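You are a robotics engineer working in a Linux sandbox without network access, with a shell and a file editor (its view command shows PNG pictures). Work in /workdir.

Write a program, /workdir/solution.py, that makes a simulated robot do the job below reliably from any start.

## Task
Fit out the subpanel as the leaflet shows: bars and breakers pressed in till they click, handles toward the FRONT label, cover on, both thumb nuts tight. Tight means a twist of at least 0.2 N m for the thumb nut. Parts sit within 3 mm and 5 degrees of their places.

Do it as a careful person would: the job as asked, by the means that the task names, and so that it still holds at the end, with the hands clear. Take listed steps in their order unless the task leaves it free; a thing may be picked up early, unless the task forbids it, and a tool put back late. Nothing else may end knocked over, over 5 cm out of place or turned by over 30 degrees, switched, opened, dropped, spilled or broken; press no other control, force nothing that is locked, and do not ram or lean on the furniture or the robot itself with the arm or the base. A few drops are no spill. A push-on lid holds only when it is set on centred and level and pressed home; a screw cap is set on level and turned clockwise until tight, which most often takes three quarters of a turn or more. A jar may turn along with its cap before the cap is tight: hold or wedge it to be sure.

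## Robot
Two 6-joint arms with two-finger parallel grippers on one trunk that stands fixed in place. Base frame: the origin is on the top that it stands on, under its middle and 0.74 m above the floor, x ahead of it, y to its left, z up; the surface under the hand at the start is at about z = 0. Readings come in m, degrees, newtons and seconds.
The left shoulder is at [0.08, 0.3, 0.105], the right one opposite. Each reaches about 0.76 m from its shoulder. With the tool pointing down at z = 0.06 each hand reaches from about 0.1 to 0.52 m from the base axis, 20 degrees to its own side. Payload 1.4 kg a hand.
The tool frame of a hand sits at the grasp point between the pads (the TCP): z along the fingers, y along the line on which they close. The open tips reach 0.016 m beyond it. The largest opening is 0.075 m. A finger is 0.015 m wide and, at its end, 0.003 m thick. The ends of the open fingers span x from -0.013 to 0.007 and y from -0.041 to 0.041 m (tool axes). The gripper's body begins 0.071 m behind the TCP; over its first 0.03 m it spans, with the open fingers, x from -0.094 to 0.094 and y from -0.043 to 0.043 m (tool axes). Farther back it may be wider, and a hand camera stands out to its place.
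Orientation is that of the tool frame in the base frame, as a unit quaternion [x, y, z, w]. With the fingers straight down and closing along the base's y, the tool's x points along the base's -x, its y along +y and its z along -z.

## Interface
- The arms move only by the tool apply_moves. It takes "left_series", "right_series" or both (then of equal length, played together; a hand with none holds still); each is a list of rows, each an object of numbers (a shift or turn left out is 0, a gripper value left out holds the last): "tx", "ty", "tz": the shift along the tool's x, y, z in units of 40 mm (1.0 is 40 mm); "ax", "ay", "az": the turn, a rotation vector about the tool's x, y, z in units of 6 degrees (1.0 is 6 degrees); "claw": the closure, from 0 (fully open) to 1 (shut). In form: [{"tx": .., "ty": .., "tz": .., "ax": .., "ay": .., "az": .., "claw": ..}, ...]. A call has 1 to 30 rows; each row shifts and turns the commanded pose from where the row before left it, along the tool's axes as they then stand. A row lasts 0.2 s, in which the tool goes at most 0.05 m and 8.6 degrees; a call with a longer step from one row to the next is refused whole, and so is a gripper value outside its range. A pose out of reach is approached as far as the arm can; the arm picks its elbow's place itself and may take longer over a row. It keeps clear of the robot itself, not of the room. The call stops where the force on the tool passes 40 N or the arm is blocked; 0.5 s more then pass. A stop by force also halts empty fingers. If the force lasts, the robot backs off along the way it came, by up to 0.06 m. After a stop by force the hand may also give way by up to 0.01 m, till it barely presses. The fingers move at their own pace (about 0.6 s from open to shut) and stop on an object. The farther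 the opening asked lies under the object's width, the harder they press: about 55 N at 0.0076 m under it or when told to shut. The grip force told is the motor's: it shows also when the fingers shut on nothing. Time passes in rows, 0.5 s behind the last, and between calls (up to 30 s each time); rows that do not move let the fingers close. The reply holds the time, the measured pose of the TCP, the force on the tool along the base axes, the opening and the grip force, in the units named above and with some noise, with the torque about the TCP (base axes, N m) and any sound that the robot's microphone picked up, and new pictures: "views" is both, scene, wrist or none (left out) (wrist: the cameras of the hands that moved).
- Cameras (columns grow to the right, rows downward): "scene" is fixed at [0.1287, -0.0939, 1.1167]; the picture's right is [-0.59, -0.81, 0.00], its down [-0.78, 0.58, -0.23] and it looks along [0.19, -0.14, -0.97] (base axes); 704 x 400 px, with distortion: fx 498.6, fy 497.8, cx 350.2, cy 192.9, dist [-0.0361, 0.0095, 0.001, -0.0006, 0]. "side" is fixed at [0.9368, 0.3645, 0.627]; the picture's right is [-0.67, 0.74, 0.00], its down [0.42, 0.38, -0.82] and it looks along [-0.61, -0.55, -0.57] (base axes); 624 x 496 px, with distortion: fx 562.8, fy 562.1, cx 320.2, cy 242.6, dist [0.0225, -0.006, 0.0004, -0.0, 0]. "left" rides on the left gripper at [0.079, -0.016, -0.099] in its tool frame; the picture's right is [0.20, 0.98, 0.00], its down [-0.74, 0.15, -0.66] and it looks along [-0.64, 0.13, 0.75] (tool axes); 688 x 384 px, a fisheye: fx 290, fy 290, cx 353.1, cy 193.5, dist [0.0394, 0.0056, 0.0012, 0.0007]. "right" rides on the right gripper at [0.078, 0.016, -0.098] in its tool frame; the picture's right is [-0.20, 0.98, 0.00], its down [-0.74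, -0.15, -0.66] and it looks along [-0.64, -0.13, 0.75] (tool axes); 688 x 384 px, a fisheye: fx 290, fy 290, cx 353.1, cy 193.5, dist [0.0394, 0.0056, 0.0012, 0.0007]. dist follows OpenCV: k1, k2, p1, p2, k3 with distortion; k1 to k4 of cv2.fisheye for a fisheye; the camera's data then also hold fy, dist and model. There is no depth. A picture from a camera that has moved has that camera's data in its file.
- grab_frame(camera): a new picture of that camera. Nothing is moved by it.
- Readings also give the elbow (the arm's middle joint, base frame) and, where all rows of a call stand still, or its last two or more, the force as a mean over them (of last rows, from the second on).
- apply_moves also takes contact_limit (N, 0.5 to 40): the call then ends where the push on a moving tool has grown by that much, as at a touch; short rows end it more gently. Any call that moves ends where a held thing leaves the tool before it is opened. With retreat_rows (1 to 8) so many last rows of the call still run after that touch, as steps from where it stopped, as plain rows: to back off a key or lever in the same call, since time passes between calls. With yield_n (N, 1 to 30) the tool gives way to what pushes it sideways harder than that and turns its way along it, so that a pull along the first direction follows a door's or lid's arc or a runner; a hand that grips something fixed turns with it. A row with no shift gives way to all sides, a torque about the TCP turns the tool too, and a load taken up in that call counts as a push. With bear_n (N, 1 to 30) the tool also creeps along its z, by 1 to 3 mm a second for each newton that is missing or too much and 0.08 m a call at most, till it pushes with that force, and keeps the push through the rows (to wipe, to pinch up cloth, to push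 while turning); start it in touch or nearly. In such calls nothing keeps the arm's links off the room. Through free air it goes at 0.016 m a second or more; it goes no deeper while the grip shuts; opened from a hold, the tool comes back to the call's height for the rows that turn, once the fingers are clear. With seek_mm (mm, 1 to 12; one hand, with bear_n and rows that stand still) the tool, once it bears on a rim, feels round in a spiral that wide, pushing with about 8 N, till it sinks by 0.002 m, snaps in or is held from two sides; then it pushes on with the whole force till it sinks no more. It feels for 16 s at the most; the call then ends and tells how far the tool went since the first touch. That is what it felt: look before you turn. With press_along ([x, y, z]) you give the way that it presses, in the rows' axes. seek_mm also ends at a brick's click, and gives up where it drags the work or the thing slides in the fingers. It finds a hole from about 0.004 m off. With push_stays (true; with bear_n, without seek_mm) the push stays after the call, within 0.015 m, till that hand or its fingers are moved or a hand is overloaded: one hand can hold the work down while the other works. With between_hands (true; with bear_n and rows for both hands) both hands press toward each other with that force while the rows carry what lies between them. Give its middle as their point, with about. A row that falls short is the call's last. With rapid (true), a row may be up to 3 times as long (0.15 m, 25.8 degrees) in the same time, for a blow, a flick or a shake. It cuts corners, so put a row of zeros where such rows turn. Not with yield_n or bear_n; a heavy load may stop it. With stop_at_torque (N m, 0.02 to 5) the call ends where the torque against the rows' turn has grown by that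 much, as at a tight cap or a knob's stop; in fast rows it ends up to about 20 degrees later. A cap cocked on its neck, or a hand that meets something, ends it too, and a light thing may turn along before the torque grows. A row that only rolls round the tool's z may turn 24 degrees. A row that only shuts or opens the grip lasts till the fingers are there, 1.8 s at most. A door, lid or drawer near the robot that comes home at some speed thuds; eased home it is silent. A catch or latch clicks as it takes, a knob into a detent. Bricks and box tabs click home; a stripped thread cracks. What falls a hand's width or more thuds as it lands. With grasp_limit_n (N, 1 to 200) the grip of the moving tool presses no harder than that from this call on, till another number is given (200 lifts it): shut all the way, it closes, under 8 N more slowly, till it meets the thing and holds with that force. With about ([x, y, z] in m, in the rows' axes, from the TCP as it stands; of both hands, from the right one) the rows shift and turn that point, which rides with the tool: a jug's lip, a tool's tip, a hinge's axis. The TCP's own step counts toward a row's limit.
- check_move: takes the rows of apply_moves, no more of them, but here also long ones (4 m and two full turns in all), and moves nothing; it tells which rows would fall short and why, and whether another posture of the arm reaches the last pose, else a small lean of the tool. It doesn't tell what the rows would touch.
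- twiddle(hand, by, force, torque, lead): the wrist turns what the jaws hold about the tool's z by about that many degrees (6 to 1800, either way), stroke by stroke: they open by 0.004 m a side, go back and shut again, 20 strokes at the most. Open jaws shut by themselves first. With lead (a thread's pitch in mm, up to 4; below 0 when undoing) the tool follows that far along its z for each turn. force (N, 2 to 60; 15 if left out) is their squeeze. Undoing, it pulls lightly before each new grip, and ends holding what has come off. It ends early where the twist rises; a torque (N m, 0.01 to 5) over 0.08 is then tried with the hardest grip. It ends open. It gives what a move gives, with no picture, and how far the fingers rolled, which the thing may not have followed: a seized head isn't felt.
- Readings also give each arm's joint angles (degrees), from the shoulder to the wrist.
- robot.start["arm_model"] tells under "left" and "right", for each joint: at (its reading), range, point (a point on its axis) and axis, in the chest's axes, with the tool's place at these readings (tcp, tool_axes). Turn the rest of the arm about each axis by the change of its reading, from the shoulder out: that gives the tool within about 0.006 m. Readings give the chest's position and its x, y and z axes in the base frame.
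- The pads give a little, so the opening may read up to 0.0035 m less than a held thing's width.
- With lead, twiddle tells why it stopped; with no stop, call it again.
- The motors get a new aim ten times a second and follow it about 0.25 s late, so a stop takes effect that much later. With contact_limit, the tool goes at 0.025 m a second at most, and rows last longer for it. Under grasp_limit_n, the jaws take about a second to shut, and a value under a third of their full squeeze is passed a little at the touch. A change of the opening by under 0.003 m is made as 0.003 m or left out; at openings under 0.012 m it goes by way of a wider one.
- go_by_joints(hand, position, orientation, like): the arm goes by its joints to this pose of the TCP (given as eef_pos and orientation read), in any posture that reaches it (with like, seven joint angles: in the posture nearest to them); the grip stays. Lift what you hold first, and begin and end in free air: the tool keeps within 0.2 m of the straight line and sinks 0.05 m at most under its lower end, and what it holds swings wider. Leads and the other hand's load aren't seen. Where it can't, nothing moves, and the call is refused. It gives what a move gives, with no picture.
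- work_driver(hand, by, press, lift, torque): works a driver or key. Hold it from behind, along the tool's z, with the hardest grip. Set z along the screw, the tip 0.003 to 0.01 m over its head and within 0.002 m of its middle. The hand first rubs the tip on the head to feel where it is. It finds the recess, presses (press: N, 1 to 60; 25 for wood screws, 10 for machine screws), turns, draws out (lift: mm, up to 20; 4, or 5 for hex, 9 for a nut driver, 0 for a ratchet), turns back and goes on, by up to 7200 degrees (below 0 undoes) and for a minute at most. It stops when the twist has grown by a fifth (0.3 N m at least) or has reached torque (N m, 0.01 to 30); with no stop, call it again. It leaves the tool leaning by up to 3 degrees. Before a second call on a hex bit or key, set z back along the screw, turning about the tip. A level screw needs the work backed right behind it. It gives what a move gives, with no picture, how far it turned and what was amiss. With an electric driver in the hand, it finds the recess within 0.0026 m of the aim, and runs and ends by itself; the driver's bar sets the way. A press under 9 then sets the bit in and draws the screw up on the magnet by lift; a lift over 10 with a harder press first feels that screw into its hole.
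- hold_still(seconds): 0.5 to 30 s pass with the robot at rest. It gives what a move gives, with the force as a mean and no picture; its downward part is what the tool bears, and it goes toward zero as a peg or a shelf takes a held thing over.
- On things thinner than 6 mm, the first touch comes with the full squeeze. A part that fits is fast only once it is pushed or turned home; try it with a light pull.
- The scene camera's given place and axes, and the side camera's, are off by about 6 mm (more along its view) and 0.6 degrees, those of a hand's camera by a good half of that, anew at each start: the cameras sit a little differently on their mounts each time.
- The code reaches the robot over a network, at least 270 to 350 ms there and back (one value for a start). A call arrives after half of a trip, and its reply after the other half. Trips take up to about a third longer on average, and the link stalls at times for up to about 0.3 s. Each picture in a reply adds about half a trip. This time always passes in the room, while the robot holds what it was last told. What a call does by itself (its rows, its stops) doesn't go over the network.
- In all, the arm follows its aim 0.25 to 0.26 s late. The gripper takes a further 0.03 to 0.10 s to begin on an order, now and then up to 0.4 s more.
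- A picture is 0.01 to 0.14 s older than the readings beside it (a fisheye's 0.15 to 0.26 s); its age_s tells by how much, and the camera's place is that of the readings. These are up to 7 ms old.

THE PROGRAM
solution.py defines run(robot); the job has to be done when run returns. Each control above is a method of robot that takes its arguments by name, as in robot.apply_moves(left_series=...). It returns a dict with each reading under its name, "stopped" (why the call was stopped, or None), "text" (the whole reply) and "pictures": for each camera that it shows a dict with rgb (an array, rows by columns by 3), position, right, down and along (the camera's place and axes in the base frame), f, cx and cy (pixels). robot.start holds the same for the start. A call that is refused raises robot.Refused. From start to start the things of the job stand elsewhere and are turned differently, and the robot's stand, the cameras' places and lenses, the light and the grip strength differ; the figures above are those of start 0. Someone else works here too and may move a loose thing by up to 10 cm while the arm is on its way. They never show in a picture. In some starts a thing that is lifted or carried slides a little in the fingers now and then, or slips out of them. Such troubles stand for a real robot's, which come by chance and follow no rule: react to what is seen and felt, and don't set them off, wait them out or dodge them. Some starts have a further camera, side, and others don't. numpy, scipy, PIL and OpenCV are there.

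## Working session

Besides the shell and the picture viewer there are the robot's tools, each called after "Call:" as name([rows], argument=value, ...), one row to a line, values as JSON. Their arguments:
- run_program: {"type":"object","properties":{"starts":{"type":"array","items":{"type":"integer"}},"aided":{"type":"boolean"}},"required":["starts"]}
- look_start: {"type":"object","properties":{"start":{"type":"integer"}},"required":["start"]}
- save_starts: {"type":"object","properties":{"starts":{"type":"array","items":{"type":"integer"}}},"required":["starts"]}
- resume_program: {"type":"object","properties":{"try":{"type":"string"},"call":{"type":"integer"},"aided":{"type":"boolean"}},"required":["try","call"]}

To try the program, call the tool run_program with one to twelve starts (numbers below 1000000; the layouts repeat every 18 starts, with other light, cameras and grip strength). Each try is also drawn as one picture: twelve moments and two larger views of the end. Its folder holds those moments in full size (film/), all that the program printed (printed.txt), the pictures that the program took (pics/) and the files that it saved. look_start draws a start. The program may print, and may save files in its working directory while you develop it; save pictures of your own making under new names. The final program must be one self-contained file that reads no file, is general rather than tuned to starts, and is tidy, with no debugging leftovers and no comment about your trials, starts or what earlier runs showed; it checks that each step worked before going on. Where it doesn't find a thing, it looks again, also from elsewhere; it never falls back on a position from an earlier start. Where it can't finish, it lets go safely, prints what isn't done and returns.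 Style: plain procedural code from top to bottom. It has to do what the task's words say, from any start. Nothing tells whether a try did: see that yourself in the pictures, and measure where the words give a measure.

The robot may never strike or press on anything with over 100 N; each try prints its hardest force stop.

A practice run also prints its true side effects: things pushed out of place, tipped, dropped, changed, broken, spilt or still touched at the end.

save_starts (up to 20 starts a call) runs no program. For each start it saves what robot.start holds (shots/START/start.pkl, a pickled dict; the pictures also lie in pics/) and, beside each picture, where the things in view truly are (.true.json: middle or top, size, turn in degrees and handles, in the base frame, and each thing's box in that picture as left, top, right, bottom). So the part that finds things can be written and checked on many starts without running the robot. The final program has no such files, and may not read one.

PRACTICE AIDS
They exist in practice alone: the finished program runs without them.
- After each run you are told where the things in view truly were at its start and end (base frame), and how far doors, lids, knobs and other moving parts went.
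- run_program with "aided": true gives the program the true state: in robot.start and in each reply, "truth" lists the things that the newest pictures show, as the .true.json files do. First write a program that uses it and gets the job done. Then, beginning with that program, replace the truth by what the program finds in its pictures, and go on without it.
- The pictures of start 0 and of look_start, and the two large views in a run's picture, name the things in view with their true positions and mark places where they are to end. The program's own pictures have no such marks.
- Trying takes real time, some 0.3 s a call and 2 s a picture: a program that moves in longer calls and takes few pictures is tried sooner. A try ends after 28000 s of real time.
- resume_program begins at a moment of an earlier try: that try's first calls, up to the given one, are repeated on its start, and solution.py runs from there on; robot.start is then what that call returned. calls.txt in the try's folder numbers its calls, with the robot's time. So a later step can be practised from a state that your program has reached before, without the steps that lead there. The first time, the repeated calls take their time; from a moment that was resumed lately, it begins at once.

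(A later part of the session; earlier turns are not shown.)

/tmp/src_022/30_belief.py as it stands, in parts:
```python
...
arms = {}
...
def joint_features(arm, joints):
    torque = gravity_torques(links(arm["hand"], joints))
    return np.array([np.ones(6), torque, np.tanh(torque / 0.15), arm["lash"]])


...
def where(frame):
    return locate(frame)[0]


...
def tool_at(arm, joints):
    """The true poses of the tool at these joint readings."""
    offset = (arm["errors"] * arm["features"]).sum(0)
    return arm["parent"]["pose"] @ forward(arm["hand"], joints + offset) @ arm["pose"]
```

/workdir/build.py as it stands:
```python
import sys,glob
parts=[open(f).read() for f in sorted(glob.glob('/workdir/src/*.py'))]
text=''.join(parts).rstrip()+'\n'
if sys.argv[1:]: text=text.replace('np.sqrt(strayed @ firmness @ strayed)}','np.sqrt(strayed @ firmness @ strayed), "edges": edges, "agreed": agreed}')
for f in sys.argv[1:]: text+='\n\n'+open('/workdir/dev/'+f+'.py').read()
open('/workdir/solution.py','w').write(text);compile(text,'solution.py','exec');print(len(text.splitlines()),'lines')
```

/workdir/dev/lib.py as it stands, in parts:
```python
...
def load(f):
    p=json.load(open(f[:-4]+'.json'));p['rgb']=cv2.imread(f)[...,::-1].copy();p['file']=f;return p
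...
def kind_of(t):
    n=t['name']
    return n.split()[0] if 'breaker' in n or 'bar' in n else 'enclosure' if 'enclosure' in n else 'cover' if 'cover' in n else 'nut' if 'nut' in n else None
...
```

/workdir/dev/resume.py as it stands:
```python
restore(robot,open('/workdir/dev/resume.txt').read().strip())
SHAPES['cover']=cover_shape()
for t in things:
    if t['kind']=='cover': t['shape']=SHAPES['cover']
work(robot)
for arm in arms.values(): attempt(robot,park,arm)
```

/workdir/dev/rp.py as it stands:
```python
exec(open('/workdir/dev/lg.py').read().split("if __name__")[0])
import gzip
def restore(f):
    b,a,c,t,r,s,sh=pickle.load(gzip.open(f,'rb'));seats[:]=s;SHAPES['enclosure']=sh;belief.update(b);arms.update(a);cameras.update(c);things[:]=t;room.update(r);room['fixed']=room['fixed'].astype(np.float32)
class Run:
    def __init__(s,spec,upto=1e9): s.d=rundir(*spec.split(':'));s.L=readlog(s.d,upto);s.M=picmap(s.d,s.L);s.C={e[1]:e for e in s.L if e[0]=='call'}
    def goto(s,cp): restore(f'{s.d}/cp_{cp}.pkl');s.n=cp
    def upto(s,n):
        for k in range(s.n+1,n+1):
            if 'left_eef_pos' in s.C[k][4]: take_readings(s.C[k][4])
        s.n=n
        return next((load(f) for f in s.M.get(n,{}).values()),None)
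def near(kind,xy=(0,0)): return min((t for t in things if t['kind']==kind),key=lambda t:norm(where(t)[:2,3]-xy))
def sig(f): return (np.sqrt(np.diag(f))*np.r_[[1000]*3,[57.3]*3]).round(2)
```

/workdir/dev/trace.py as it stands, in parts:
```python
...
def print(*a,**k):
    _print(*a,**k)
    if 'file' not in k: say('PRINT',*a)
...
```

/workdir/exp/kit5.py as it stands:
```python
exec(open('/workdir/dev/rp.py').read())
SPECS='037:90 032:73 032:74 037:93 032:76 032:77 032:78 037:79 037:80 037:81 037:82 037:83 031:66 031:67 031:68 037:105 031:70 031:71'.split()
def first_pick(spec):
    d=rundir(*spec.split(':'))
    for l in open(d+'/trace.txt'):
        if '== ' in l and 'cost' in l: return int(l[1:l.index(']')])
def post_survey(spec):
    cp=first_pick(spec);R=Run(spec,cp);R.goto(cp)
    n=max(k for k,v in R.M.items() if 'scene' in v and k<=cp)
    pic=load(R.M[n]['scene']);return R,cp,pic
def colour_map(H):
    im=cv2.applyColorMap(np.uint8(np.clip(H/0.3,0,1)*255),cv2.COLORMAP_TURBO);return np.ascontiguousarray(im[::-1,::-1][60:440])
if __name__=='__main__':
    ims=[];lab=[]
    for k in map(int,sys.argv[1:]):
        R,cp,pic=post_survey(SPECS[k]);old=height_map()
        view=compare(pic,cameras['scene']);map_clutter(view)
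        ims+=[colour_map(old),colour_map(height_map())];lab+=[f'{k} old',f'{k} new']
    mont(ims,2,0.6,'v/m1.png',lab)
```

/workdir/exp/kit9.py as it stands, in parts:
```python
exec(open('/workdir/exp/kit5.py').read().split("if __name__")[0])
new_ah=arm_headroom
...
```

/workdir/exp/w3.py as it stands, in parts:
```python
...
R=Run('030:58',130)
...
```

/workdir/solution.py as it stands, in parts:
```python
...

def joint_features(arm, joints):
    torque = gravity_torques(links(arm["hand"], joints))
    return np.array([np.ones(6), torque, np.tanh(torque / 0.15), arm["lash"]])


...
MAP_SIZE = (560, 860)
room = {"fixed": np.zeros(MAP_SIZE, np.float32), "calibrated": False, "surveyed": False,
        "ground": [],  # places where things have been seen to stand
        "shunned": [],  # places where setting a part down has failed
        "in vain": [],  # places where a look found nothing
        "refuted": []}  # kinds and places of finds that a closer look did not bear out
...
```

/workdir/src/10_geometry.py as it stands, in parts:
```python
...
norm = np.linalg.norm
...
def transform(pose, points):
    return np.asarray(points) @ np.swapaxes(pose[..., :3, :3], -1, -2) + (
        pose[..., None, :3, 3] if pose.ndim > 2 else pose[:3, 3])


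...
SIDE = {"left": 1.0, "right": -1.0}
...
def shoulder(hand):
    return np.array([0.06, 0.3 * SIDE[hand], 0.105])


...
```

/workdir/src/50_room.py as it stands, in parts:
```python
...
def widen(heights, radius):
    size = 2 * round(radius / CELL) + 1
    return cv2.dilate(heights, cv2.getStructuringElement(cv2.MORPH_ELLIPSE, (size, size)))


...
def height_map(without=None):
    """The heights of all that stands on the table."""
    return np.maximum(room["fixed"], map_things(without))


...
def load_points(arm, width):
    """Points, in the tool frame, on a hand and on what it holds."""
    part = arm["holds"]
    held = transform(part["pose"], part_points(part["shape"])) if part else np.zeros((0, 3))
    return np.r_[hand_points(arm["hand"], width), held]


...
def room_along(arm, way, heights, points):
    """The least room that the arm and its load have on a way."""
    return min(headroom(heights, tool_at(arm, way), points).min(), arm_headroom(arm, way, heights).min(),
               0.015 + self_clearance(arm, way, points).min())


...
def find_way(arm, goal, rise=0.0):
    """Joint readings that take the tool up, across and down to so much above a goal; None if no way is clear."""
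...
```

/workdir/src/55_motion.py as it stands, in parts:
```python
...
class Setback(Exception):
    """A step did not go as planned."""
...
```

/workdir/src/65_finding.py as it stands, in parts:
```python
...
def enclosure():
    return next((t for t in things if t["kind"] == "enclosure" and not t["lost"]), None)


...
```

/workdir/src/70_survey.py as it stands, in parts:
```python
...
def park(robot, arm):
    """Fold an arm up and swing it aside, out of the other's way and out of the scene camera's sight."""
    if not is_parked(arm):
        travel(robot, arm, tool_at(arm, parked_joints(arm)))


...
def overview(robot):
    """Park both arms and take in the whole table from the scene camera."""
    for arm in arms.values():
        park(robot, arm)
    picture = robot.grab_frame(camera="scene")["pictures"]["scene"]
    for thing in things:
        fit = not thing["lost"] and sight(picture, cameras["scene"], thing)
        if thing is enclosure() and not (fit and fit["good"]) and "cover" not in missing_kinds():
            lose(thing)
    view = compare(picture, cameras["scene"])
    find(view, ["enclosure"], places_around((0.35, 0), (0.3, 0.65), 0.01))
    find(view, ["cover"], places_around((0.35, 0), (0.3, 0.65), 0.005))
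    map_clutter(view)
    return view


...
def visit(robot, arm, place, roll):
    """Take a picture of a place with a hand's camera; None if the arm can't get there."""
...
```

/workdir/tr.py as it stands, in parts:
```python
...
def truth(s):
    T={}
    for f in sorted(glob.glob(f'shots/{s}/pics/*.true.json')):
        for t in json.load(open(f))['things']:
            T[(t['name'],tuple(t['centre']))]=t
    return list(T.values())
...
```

```bash
cd /workdir && cat > exp/kit10.py <<'EOF'
exec(open('/workdir/exp/kit5.py').read().split("if __name__")[0])
def put(arm,j): arm.update(joints=np.array(j,float));arm['features']=joint_features(arm,arm['joints'])
LOG=[]
def travel(robot,arm,goal,rise=0.0,**k):
    t=time.time();way=find_way(arm,goal,rise)
    if way is None: LOG.append(arm['hand'][0]+':NOWAY');raise Setback('no way')
    T=tool_at(arm,way);LOG.append(f"{arm['hand'][0]}:{T[:,2,3].max():.2f}/{room_along(arm,way[len(way)//4:-len(way)//4],widen(height_map(),0.016),load_points(arm,arm['width']))*1000:.0f}");put(arm,way[-1])
def look(*a): return [1]
class Rob:
    def grab_frame(s,camera): return {'pictures':{'scene':pic}}
for k in map(int,sys.argv[1:]):
    cp=first_pick(SPECS[k]);R=Run(SPECS[k],cp);R.goto(0);LOG.clear()
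    room['fixed']=np.full(MAP_SIZE,TALL,np.float32)
    n=min(c for c,v in R.M.items() if 'scene' in v and c>0);pic=load(R.M[n]['scene'])
    try:
        for arm in arms.values(): park(None,arm)
        R.upto(n)
        view=overview(Rob())
        LOG.append('| cal')
        for hand,arm in arms.items():
            for along, roll in ((0.1, 0), (0.05, 60), (0.12, -60)):
                if not visit(None, arm, transform(where(enclosure()), (-SIDE[hand] * along, 0, 0)), roll): LOG.append('NONE')
        LOG.append('| parts')
        for t in sorted(truth(k)['things'] if isinstance(truth(k),dict) else truth(k),key=lambda t:-t['centre'][1]):
            if kind_of(t) and kind_of(t) not in('enclosure','cover') and t['centre'][1]>where(enclosure())[1,3]+0.22:
                place=np.array(t['centre'][:2]);ok=False
                for arm in sorted(arms.values(), key=lambda a: norm(place - shoulder(a["hand"])[:2])):
                    if visit(None,arm,place,0): ok=True;LOG[-1]+=f"@{where(arm)[2,3]:.2f}";break
                if not ok: LOG.append('NOVIEW')
        for arm in arms.values(): park(None,arm)
    except Setback as e: LOG.append(str(e))
    print(k,' '.join(LOG),flush=True)
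EOF
(OMP_NUM_THREADS=1 python exp/kit10.py 0 1 2 3 4 5 6 7 8 > /tmp/k9a.txt 2>&1 & OMP_NUM_THREADS=1 python exp/kit10.py 9 10 11 12 13 14 15 16 17 > /tmp/k9b.txt 2>&1; wait); cat /tmp/k9a.txt /tmp/k9b.txt
```

```text
0 l:0.25/24 r:0.26/24 | cal l:0.27/25 l:0.13/71 l:0.13/39 l:0.27/28 r:0.21/31 r:0.13/85 r:0.13/78 | parts r:0.20/23 l:0.27/32@0.16 l:0.18/37@0.16 l:0.28/27@0.15 l:0.27/16@0.15 l:0.23/25@0.19 l:0.24/63@0.16 l:0.16/31@0.16 l:0.26/28
1 l:0.25/24 r:0.26/25 | cal l:0.26/22 l:0.16/27 l:0.18/28 l:0.27/28 r:0.19/21 r:0.13/78 r:0.13/68 | parts r:0.20/24 l:0.27/34@0.16 l:0.17/32@0.16 l:0.26/27 r:0.21/63@0.20 r:0.21/64@0.16 r:0.21/26@0.16 r:0.16/29@0.13 r:0.20/24@0.20 r:0.20/51
2 l:0.25/24 r:0.26/25 | cal l:0.25/26 l:0.13/93 l:0.13/80 l:0.26/21 r:0.19/26 r:0.13/79 r:0.13/63 | parts r:0.23/33 l:0.26/33@0.20 l:0.19/23@0.13 l:0.25/23 r:0.21/64@0.18 r:0.20/62 l:0.26/28@0.20 l:0.26/29 r:0.19/53@0.12 r:0.19/52 l:0.25/27@0.19 l:0.25/25
3 l:0.25/24 r:0.26/25 | cal l:0.25/24 l:0.13/93 l:0.13/80 l:0.27/34 r:0.19/27 r:0.13/79 r:0.13/63 | parts r:0.21/30 l:0.27/32@0.16 l:0.19/26@0.16 l:0.20/29@0.16 l:0.21/39@0.15 l:0.19/24@0.16 l:0.19/26@0.15 l:0.19/26@0.20 l:0.20/25@0.16 l:0.27/35
4 l:0.27/34 r:0.27/36 | cal l:0.27/39 l:0.15/35 l:0.14/25 l:0.27/37 r:0.19/28 r:0.13/71 r:0.13/63 | parts r:0.20/29 l:0.25/25@0.16 l:0.17/30@0.15 l:0.26/29 r:0.20/56@0.20 r:0.20/33@0.20 r:0.21/33@0.19 r:0.21/52
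5 l:0.25/24 r:0.26/26 | cal l:0.26/20 l:0.12/37 l:0.15/39 l:0.27/23 r:0.19/29 r:0.13/82 r:0.13/74 | parts r:0.20/27 l:0.25/24@0.16 l:0.16/43@0.15 l:0.18/30@0.18 l:0.27/37 r:0.19/36@0.16 r:0.20/21@0.20 r:0.20/24@0.19 r:0.20/48
6 l:0.25/23 r:0.27/26 | cal l:0.26/27 l:0.13/78 l:0.13/50 l:0.27/29 r:0.25/21 r:0.13/56 r:0.13/50 | parts r:0.25/34 l:0.26/31@0.16 l:0.16/38@0.15 l:0.20/26@0.20 l:0.19/30@0.16 l:0.21/36@0.19 l:0.25/26
7 l:0.27/34 r:0.27/31 | cal l:0.26/28 l:0.13/78 l:0.13/69 l:0.27/29 r:0.21/24 r:0.13/70 r:0.13/63 | parts r:0.21/34 l:0.26/27@0.16 l:0.21/32@0.20 l:0.23/25@0.15 l:0.25/34@0.24 l:0.23/38@0.20 l:0.26/32
8 l:0.25/24 r:0.26/26 | cal l:0.25/26 l:0.12/40 l:0.12/36 l:0.27/29 r:0.19/20 r:0.13/88 r:0.13/81 | parts r:0.19/22 l:0.25/23@0.16 l:0.16/32@0.16 l:0.23/57@0.23 l:0.27/37 r:0.20/47@0.19 r:0.19/27@0.16 r:0.20/25@0.12 r:0.21/28
9 l:0.27/35 r:0.26/26 | cal l:0.26/27 l:0.13/93 l:0.13/80 l:0.26/22 r:0.19/28 r:0.13/79 r:0.13/63 | parts r:0.20/28 l:0.25/25@0.16 l:0.17/41@0.16 l:0.21/40@0.15 l:0.20/24@0.20 l:0.20/20@0.16 l:0.19/22@0.16 l:0.26/29
10 l:0.27/36 r:0.26/22 | cal l:0.25/24 l:0.12/34 l:0.15/40 l:0.26/20 r:0.19/24 r:0.13/93 r:0.13/66 | parts r:0.19/23 l:0.26/29@0.16 l:0.20/34@0.20 l:0.26/24 r:0.20/50@0.19 r:0.19/34@0.16 r:0.18/31@0.16 r:0.19/46
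11 l:0.25/24 r:0.27/34 | cal l:0.26/26 l:0.12/41 l:0.13/37 l:0.27/32 r:0.19/26 r:0.13/66 r:0.13/57 | parts r:0.20/30 l:0.27/36@0.16 l:0.18/27@0.16 l:0.27/32 r:0.19/61@0.15 r:0.18/29@0.16 r:0.16/34@0.16 r:0.16/26@0.16 r:0.18/31@0.16 r:0.19/20
12 l:0.25/23 r:0.26/25 | cal l:0.26/30 l:0.14/23 l:0.20/20 l:0.27/23 r:0.19/26 r:0.13/87 r:0.13/71 | parts r:0.21/53@0.16 r:0.17/22@0.16 r:0.17/31@0.16 r:0.21/29@0.20 r:0.20/31@0.20 r:0.20/31
13 l:0.26/25 r:0.26/26 | cal l:0.26/27 l:0.13/93 l:0.13/80 l:0.27/36 r:0.19/36 r:0.13/79 r:0.13/62 | parts r:0.20/37 l:0.28/33@0.16 l:0.20/28@0.20 l:0.20/40@0.16 l:0.19/33@0.16 l:0.20/21@0.20 l:0.20/28@0.13 l:0.20/24@0.20 l:0.19/25@0.16 l:0.26/31
14 l:0.25/24 r:0.26/26 | cal l:0.25/25 l:0.13/93 l:0.13/80 l:0.27/34 r:0.19/24 r:0.13/79 r:0.13/63 | parts r:0.19/26 l:0.26/22@0.16 l:0.18/40@0.16 l:0.18/56@0.16 l:0.17/30@0.16 l:0.17/38@0.16 l:0.25/21
15 l:0.25/24 r:0.26/26 | cal l:0.28/55 l:0.15/47 l:0.18/52 l:0.27/25 r:0.19/29 r:0.13/51 r:0.13/42 | parts r:0.20/32 l:0.26/29@0.16 l:0.16/45@0.16 l:0.25/24 r:0.23/42@0.13 r:0.19/25@0.20 r:0.21/36@0.20 r:0.22/40@0.16 r:0.20/25@0.20 r:0.21/31
16 l:0.25/23 r:0.27/27 | cal l:0.26/27 l:0.12/32 l:0.15/30 l:0.27/24 r:0.19/25 r:0.13/89 r:0.13/71 | parts r:0.19/23 l:0.27/35@0.16 l:0.19/31@0.16 l:0.19/39@0.13 l:0.25/24 r:0.20/30@0.19 r:0.19/36@0.16 r:0.19/21
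17 l:0.26/25 r:0.26/25 | cal l:0.26/27 l:0.13/79 l:0.13/49 l:0.27/30 r:0.19/22 r:0.13/65 r:0.13/58 | parts r:0.20/26 l:0.27/33@0.16 l:0.20/63@0.20 l:0.20/32@0.20 l:0.21/36@0.20 l:0.21/29@0.19 l:0.27/35
```

```bash
cd /workdir && python dev/tv.py 037 | cut -c1-260 | head -70
```

```text
037_start105 |0 SURVEY 93:real 371 |93 si0R >1 |118 br0L/6 >0 !136:brass is not seen >0 !147:brass is not seen >0 |172 bl0R >12 |199 re0R >11 |224 re0R >3 |248 ye0R >10 |272 bl0R >5 |297 ye0R >6 |320 re0R >4 |346 bl0R/6 LOST blue [137.  81.  30.] !353:a has sl

037_start79 |0 SURVEY 63:real 261 |63 si0R >1 |91 br1R >t4 |107 br4R >t0 |123 br0R >0 |160 bl0R >5 |187 ye0R >6 |213 re0R >4 |237 bl0R >7 |268 re0R >3 |292 gr0R >2 |317 bl0R !325:a pose is out of reach |328 bl0L >t0 |348 bl0R >8 |377 re0L >t0 |397 re0R >9 |430

037_start80 |0 SURVEY 47:real 192 |47 si0R >1 |78 br0R/6 >0 |110 re0R >4 |136 ye0R >10 |163 bl0R >5 |194 bl0R >8 |224 ye0R >6 |250 re0R >3 |273 re0R/6 >11 |300 gr0R >t0 |316 gr0R >2 |347 re0R >t0 |363 re0R >9 |386 bl2R >t0 |404 bl0R >12 |432 bl2L >t0 |451 bl0R

037_start81 |0 SURVEY 63:real 324 |63 br0L >t0 |80 br0L >t0 |96 br0L >0 |125 si0R >1 |152 re0R >9 |177 bl0R >8 |204 bl0R >7 |231 re0L >3 |263 bl0L >5 |290 ye0L >6 |317 re0L >4 |344 re0R >t0 |364 re0R >11 |391 gr0R >t0 |407 gr0L >2 |437 ye2R >t2 |455 ye2R >t0 |

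037_start82 |0 SURVEY 63:real 358 |63 si0R >1 |88 br0R >0 LOST brass [ 442. -139.   78.] !99:a has slipped out of fingers |102 SURVEY 112:real 445 |112 br1R >t1 |130 br1R >t3 |147 br3R >t0 |165 br0R >0 |192 bl0R >8 |216 re0R >9 |240 ye0R >6 |267 bl0R >7 |290 r

037_start83 |0 SURVEY 41:real 190 |41 si0R >1 |71 br0R >0 |98 re0R >11 |122 re0R >3 |147 ye0R >10 |170 re0R >4 |195 ye0R >6 |220 bl0R/6 LOST blue [109. -21.  28.] !227:a has slipped out of fingers |230 SURVEY 240:real 566 |240 gr0R >t0 |256 gr0R >2 |281 bl0R >

037_start90 |0 SURVEY 102:real 436 |102 si0R/6 >1 |131 br0L >t0 |151 br0R >0 |182 bl0R >7 |209 ye0R >6 |236 re0R >9 |260 bl0R >8 |287 ye0R/6 >10 |312 re0L >t0 |331 re0R >11 |361 gr0R >t0 |377 gr0R >2 |406 bl2R >t0 |422 bl0R !423:arm did not get to where it was

037_start93 |0 SURVEY 50:real 265 |50 br0L >t0 |67 br0L >t0 |83 br0L >0 |110 si1R >t4 |130 si4R >t0 |148 si0R >1 |180 re0R >11 |203 bl0R >12 |229 bl0R >8 |255 re0L >3 |285 re0L >4 |317 bl0L >5 |344 ye0L >t0 |360 ye0R >10 |391 gr0R >t0 |407 gr0L >2 |434 re0L >t
```

```bash
cd /workdir && python dev/tv.py 037:90 420-430 | cut -c1-220; python dev/tv.py 037:79 317-328 | cut -c1-220;  python dev/tv.py 037:105 118-150 | cut -c1-200; python dev/tv.py 037:82 20-60 | cut -c1-220
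```

```text
[422] look blu 0.96/2.2/747
[422] == blue st0 [ 130 -121] right g1/0 cost 0.1 real 1053 cpu 200 t 1168
[423] >> right hand out of reach approached as far as the arm can: row 4 (row 4: the arm would meet the robot's body; short by 0.009 m and 7 degrees)
[423] PRINT Setback: the arm did not get to where it was sent
[423] == draw back
[426] == blue st0 [ 130 -121] right g0/0 cost 0.7 real 1057 cpu 200 t 1175
[429] look blu 0.94/2.0/820
[317] look gre 0.71/1.5/852 enc 0.81/1.2/1855
[317] off [-1.3 0 -0.6 0 0.7 -0.1]
[317] == blue st0 [264 159] right g42/0 cost 1.5 real 738 cpu 109 t 807
[319] look blu 0.95/2.1/903
[321] look blu 0.89/1.0/980
[325] PRINT Setback: a pose is out of reach
[325] == draw back
[328] == blue st0 [263 158] left g0/0 cost 1.6 real 765 cpu 117 t 839
[118] look sil 0.61/1.3/468 enc 0.64/2.0/1910
[118] off [0.1 0.5 1.1 1.4 -1.6 -0.5]
[118] == brass st0 [365 -54] left g6/6 cost 3.6 real 427 cpu 93 t 420
[123] look bra 0.70/1.9/481
[125] look bra 0.57/2.8/463
[127] look bra 0.54/1.3/415
[130] down [-1.1 2.1 -2.7 6.2 -0.2 0.0]
[131] width 0.0092
[133] look bra 0.46/3.6/360
[133] goal 0 in hand [1.6 0.9 -0.8 1.1 1.1 -0.1]
[135] look bra 0.39/3.3/394 BAD enc 0.56/2.1/3464
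[136] look bra 0.37/1.4/394 BAD enc 0.55/1.6/3447
[136] PRINT Setback: the brass part is not seen where it should be
[136] == draw back
[139] look bra 0.42/1.1/375 BAD
[139] goal 0 in hand [1.6 0.9 -0.8 1.1 1.1 -0.1]
[141] look bra 0.43/1.0/391 enc 0.52/1.8/3466
[143] look bra 0.40/1.2/388 BAD enc 0.51/1.6/3750
[144] look bra 0.42/1.4/389 enc 0.51/1.7/3762
[144] off [-0.6 -1 -1 0 0.1 -0.1]
[146] look bra 0.41/0.9/377 BAD enc 0.50/1.5/3583
[147] look bra 0.37/0.9/377 BAD enc 0.51/1.6/3605
[147] PRINT Setback: the brass part is not seen where it should be
[147] == draw back
[150] look bra 0.43/0.8/380
[150] goal 0 in hand [1.8 0.8 -1.1 0.9 1.3 0.1]
[20] inspect [ 109. -230.] 0
[24] inspect [ 105. -369.] 0
[25] >> left hand out of reach approached as far as the arm can: row 9 (row 9: the arm would meet the other arm; short by 0.003 m and 0 degrees)
[26] inspect [ 279. -501.] 0
[30] found red red 0 0 [ 264 -507] su 0.77 sc 0.56
[30] found blue blue 0 0 [ 347 -628] su 0.69 sc 0.65
[30] found yellow yellow 0 0 [ 211 -621] su 0.68 sc 0.57
[30] found blue blue 0 0 [ 165 -564] su 0.76 sc 0.54
[30] found green green 0 0 [ 380 -544] su 0.74 sc 0.51
[30] inspect [ 198. -592.] 0
[32] inspect [500. -90.] 0
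[34] found nut nut 0 0 [573 -92] su 0.95 sc 0.95
[34] found brass brass 0 0 [487 -88] su 0.67 sc 0.69
[34] inspect [ 541. -602.] 0
[36] found nut nut 0 0 [ 529 -597] su 0.97 sc 0.93
[36] inspect [394. -82.] 0
[38] found yellow yellow 2 2 [383 -80] su 0.68 sc 0.89
[38] found red red 0 0 [389 70] su 0.74 sc 0.35
[38] found red red 0 0 [402 -17] su 0.68 sc 0.36
[38] inspect [ 510. -290.] 0
[40] inspect [ 505. -375.] 0
[42] inspect [255. -0.] 0
[44] found blue blue 0 0 [277 -24] su 0.79 sc 0.40
[47] inspect [220. -63.] 60
[50] found red red 0 0 [214 -71] su 0.81 sc 0.58
[50] inspect [ 461. -559.] 60
[52] found silver silver 0 0 [ 456 -562] su 0.70 sc 0.83
[52] inspect [ 100. -372.] 60
[56] >> left hand out of reach approached as far as the arm can: row 24 (row 24: the arm would meet the other arm; short by 0.013 m and 1 degrees)
[57] inspect [203. 80.] 60
[60] found blue blue 2 2 [200 95] su 0.72 sc 0.96
```

```bash
cd /workdir && sed -n 120,272p src/40_vision.py; python dev/lg.py 037:105 136,147 "plain='both',cols=2,z=1.0"
```

```text
    repainted = (np.abs(colour[0] - colour[1]).max(1) > 10) | (body[0] != body[1]) | rim
    shown &= repainted | ((normal[0] * normal[1]).sum(1) < 0.7)
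    if "joints" in frame:
        shown &= (body[:2] != 0).any(0) & (points[:, Z] > -0.03)
    lit = colour * (0.72 + 0.28 * upward)[..., None]
    contrast = lit[1] - lit[0]
    contrast -= 0.75 * contrast.mean(1, keepdims=True) * (colour[:2] == BRASS).all(-1).any(0)[:, None]
    strength = norm(contrast, axis=1)
    trust = np.clip(strength / 80, np.maximum(0.3 + 0.2 * rim, 0.7 * np.abs(bluer)), 1)
    edges = {"points": points, "pixels": pixels, "across": across, "trust": trust, "bluer": bluer,
             "hue": contrast / (strength[:, None] + 1e-6), "signed": strength > 60 + 70 * mirror.any(0)}
    return {key: values[shown] for key, values in edges.items()}


def pixel_slopes(picture, pose, points):
    """How each point's pixel moves with each entry of a twist in the thing's own frame."""
    here = project(picture, transform(pose, points))
    return np.stack([(project(picture, transform(pose @ from_twist(step * 1e-5), points)) - here) / 1e-5
                     for step in np.eye(6)], -1)


def blueness(colours):
    """How blue colours are, in light or in shade."""
    return colours @ np.float32((-0.5, -0.5, 1)) / (colours.mean(-1) + 25)


def colour_slopes(picture, blur):
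    """The picture's gradients at one blur: of its colours, relative to the local brightness, and of its blueness."""
    if ("slopes", blur) not in picture:
        soft = cv2.GaussianBlur(picture["rgb"].astype(np.float32), (0, 0), blur)
        light, blue = soft.mean(2, keepdims=True) + 25, 6 * blueness(soft)
        both = [np.dstack([cv2.Sobel(soft, -1, *way) / light, cv2.Sobel(blue, -1, *way)]) for way in ((1, 0), (0, 1))]
        picture["slopes", blur] = np.dstack(both).reshape(-1, 8) * (blur * 0.31)
    return picture["slopes", blur]


def edge_scores(picture, edges, pixels, blur):
    """How well the picture's gradients agree with each edge point, for many sets of pixels to lay them on."""
    height, width = picture["rgb"].shape[:2]
    by_blue, across = edges["bluer"] != 0, edges["across"]
    hue = np.c_[np.where(edges["signed"][:, None], edges["hue"], 0.58) * ~by_blue[:, None], edges["bluer"]]
    wanted = np.concatenate([hue * across[:, :1], hue * across[:, 1:]], 1).astype(np.float32)
    u, v = np.moveaxis(np.clip(np.rint(pixels), 0, (width - 1, height - 1)).astype(np.int32), -1, 0)
    found = np.einsum("knc,nc->kn", colour_slopes(picture, blur)[v * width + u], wanted)
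    return np.where(edges["signed"] | by_blue, np.clip(found, -0.1, 0.45), np.minimum(np.abs(found), 0.25))


def search(picture, edges, slopes, tries):
    """Annealed random search for the unit-normal parameters that lay the edges best on the picture's."""
    random = np.random.default_rng(0)
    chosen = random.permutation(np.flatnonzero(edges["trust"] >= min(0.55, np.quantile(edges["trust"], 0.7))))[:200]
    edges = {key: values[chosen] for key, values in edges.items()}
    across, slopes = edges["across"], slopes[chosen]
    moves = np.einsum("nc,ncp->np", across, slopes)
    guesses = np.r_[np.zeros((1, 6)), random.normal(size=(tries, 6))]
    finest = np.clip(np.sqrt((moves ** 2).sum(1).mean()) / 2, 1.3, 3.0)
    for stage, blur in enumerate(np.minimum([3, 3, 2, 2, 1.3, 1.3], np.ceil(finest) if finest > 1.3 else 1.3)):
        pixels = edges["pixels"] + (guesses @ slopes.reshape(-1, 6).T).reshape(len(guesses), -1, 2)
        score = edge_scores(picture, edges, pixels, blur).mean(1) - 0.002 * (guesses ** 2).sum(1)
        best = guesses[np.argsort(-score)[:30 - 5 * stage]]
        scatter = np.linalg.cholesky(inv(3 * np.eye(6) + moves.T @ moves / len(moves) * 3.7 / blur ** 2))
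        copies = np.repeat(best, 400 // len(best), 0)
        guesses = np.r_[best, copies + random.normal(size=copies.shape) @ scatter.T]
    return best[0]


def match_edges(picture, edges, reach):
    """For each edge point: how far across it the picture's edge lies, and how clear that edge is (0 to 1)."""
    if "soft" not in picture:
        picture["soft"] = cv2.GaussianBlur(picture["rgb"].astype(np.float32), (0, 0), 0.6)
    steps = np.arange(-reach - 0.5, reach + 0.51, 0.5)
    across = edges["across"][:, None]
    line = edges["pixels"][:, None] + across * steps[:, None]
    profile = sum(cv2.remap(picture["soft"], (line + aside * across[..., ::-1] * (1, -1)).astype(np.float32), None,
                            cv2.INTER_LINEAR, borderMode=cv2.BORDER_REPLICATE) for aside in (-1, 0, 1)) / 3
    change = profile[:, 2:] - profile[:, :-2]
    response = np.where(edges["signed"][:, None], np.einsum("nsc,nc->ns", change, edges["hue"]), norm(change, axis=2))
    response /= profile[:, 1:-1].mean(2) + 25
    before, middle, after = response[:, :-2], response[:, 1:-1], response[:, 2:]
    peaks = (middle >= after) & (middle > before)
    best = np.where(peaks, middle * np.exp(-(steps[2:-2] / reach) ** 2), -1).argmax(1)[:, None]
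    a, b, c, peak = (np.take_along_axis(v, best, 1)[:, 0] for v in (before, middle, after, peaks))
    offset = steps[2:-2][best[:, 0]] + 0.5 * np.clip(0.5 * (a - c) / np.minimum(a - 2 * b + c, -1e-6), -0.5, 0.5)
    return offset, np.clip((b - 0.03) / 0.12, 0, 1) * peak


def fit_pose(picture, scene, frame, guess, prior):
    """The pose in the camera at which the frame's edges agree best with the picture and with the prior.

    Its "support" is the share of the edges that the picture confirms. None if too little of it is in view.
    """
    shape = frame["shape"]
    gap = np.clip(shape["radius"] * picture["f"] / norm(transform(guess, shape["middle"])) / 35, 1.5, 5)
    pose, edges = guess, outline(picture, scene, frame, guess, gap)
    if len(edges["points"]) < 20:
        return None
    scatter = np.linalg.cholesky(prior) * 1.3
    slopes = pixel_slopes(picture, pose, edges["points"]) @ scatter
    doubt = np.sqrt((slopes ** 2).sum((1, 2)).mean())
    if doubt > 1.5:
        pose = pose @ from_twist(scatter @ search(picture, edges, slopes, int(np.clip(15 * doubt ** 2, 300, 3000))))
    firmness = inv(prior)
    for reach in (3.0, 2.0, 1.5):
        if doubt > 1.5 and reach > 1.5:
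            edges = outline(picture, scene, frame, pose, gap)
            if len(edges["points"]) < 20:
                return None
        edges["pixels"] = project(picture, transform(pose, edges["points"]))
        offset, clarity = match_edges(picture, edges, reach)
        trust = edges["trust"]
        moves = np.einsum("nc,ncp->np", edges["across"], pixel_slopes(picture, pose, edges["points"]))
        strayed, step = to_twist(inv(guess) @ pose), np.zeros(6)
        for _ in range(4):
            miss = offset - moves @ step
            weight = trust * clarity / (1 + (3 * miss / reach) ** 2)
            information = moves.T * weight * min(1, 40 / max(weight.sum(), 1)) / 0.4 ** 2
            step = np.linalg.solve(information @ moves + firmness, information @ offset - firmness @ strayed)
        pose = pose @ from_twist(step)
    agreed = np.minimum(2 * clarity, 1) * (np.abs(offset - moves @ step) < 0.8)
    if edges["bluer"].any():
        tinted = np.clip(edge_scores(picture, edges, edges["pixels"][None], 1.3)[0] / 0.15, 0, 1)
        agreed = np.where(edges["bluer"], (agreed + tinted) / 2, agreed)
    strayed = to_twist(inv(guess) @ pose)
    return {"pose": pose, "prior": prior, "posterior": inv(information @ moves + firmness),
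            "support": agreed @ trust ** 2 / (trust ** 2).sum(), "count": (trust ** 2).sum() * gap,
            "surprise": np.sqrt(strayed @ firmness @ strayed)}


def measure(picture, camera, frame, slack=0.0):
    """Fit a frame where the filter expects it, give or take some slack."""
    guess, slope = relative(frame, camera)
    prior = slope @ belief["covariance"] @ slope.T + MODEL_ERROR + slack
    return fit_pose(picture, scenery(camera), frame, guess, prior)


def sight(picture, camera, frame, slack=None):
    """Measure a frame and, if the fit is good, learn from it. Returns the fit, or None if it isn't in view.

    With slack, a frame that fits clearly better a little off its place is taken to have slid there.
    """
    fit = measure(picture, camera, frame)
    if fit and slack is not None and (fit["support"] < 0.85 or fit["surprise"] > 4):
        slid = measure(picture, camera, frame, slack)
        if slid and slid["support"] > max(fit["support"] + 0.06 * (fit["surprise"] < 4), SURE_FIT):
            loosen(frame, slack)
            fit = slid
    if fit:
        fit["good"] = fit["support"] > GOOD_FIT - 0.1 * (frame.get("kind") == "enclosure") and fit["surprise"] < 6
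        if fit["good"]:
            learn(frame, camera, fit)
    return fit
```

View /workdir/v/m1.png

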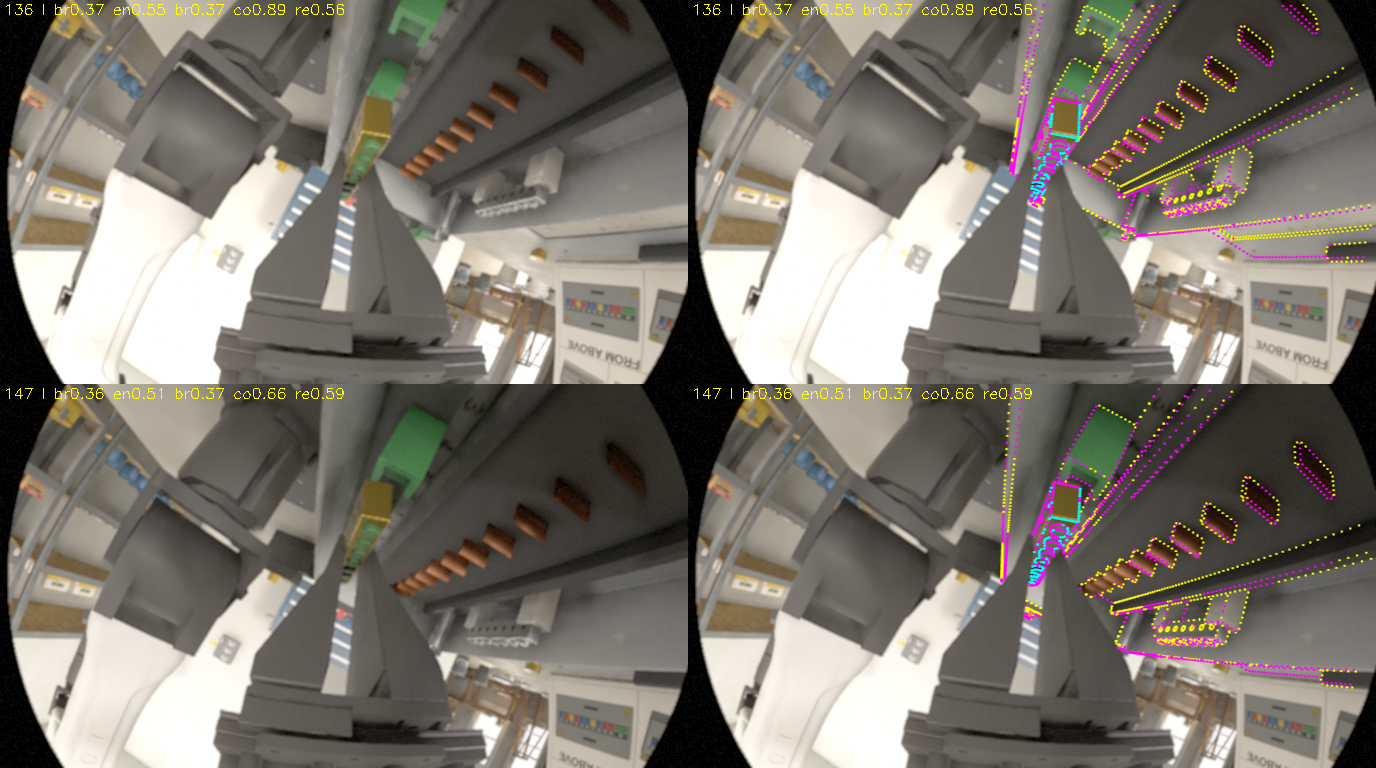

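```bash
cd /workdir && python build.py hooks trace && python -c "import ast;ast.parse(open('solution.py').read())" && df -h /workdir | tail -1
```

```text
2680 lines
/dev/vda        252G  9.3G   72G  12% /
```

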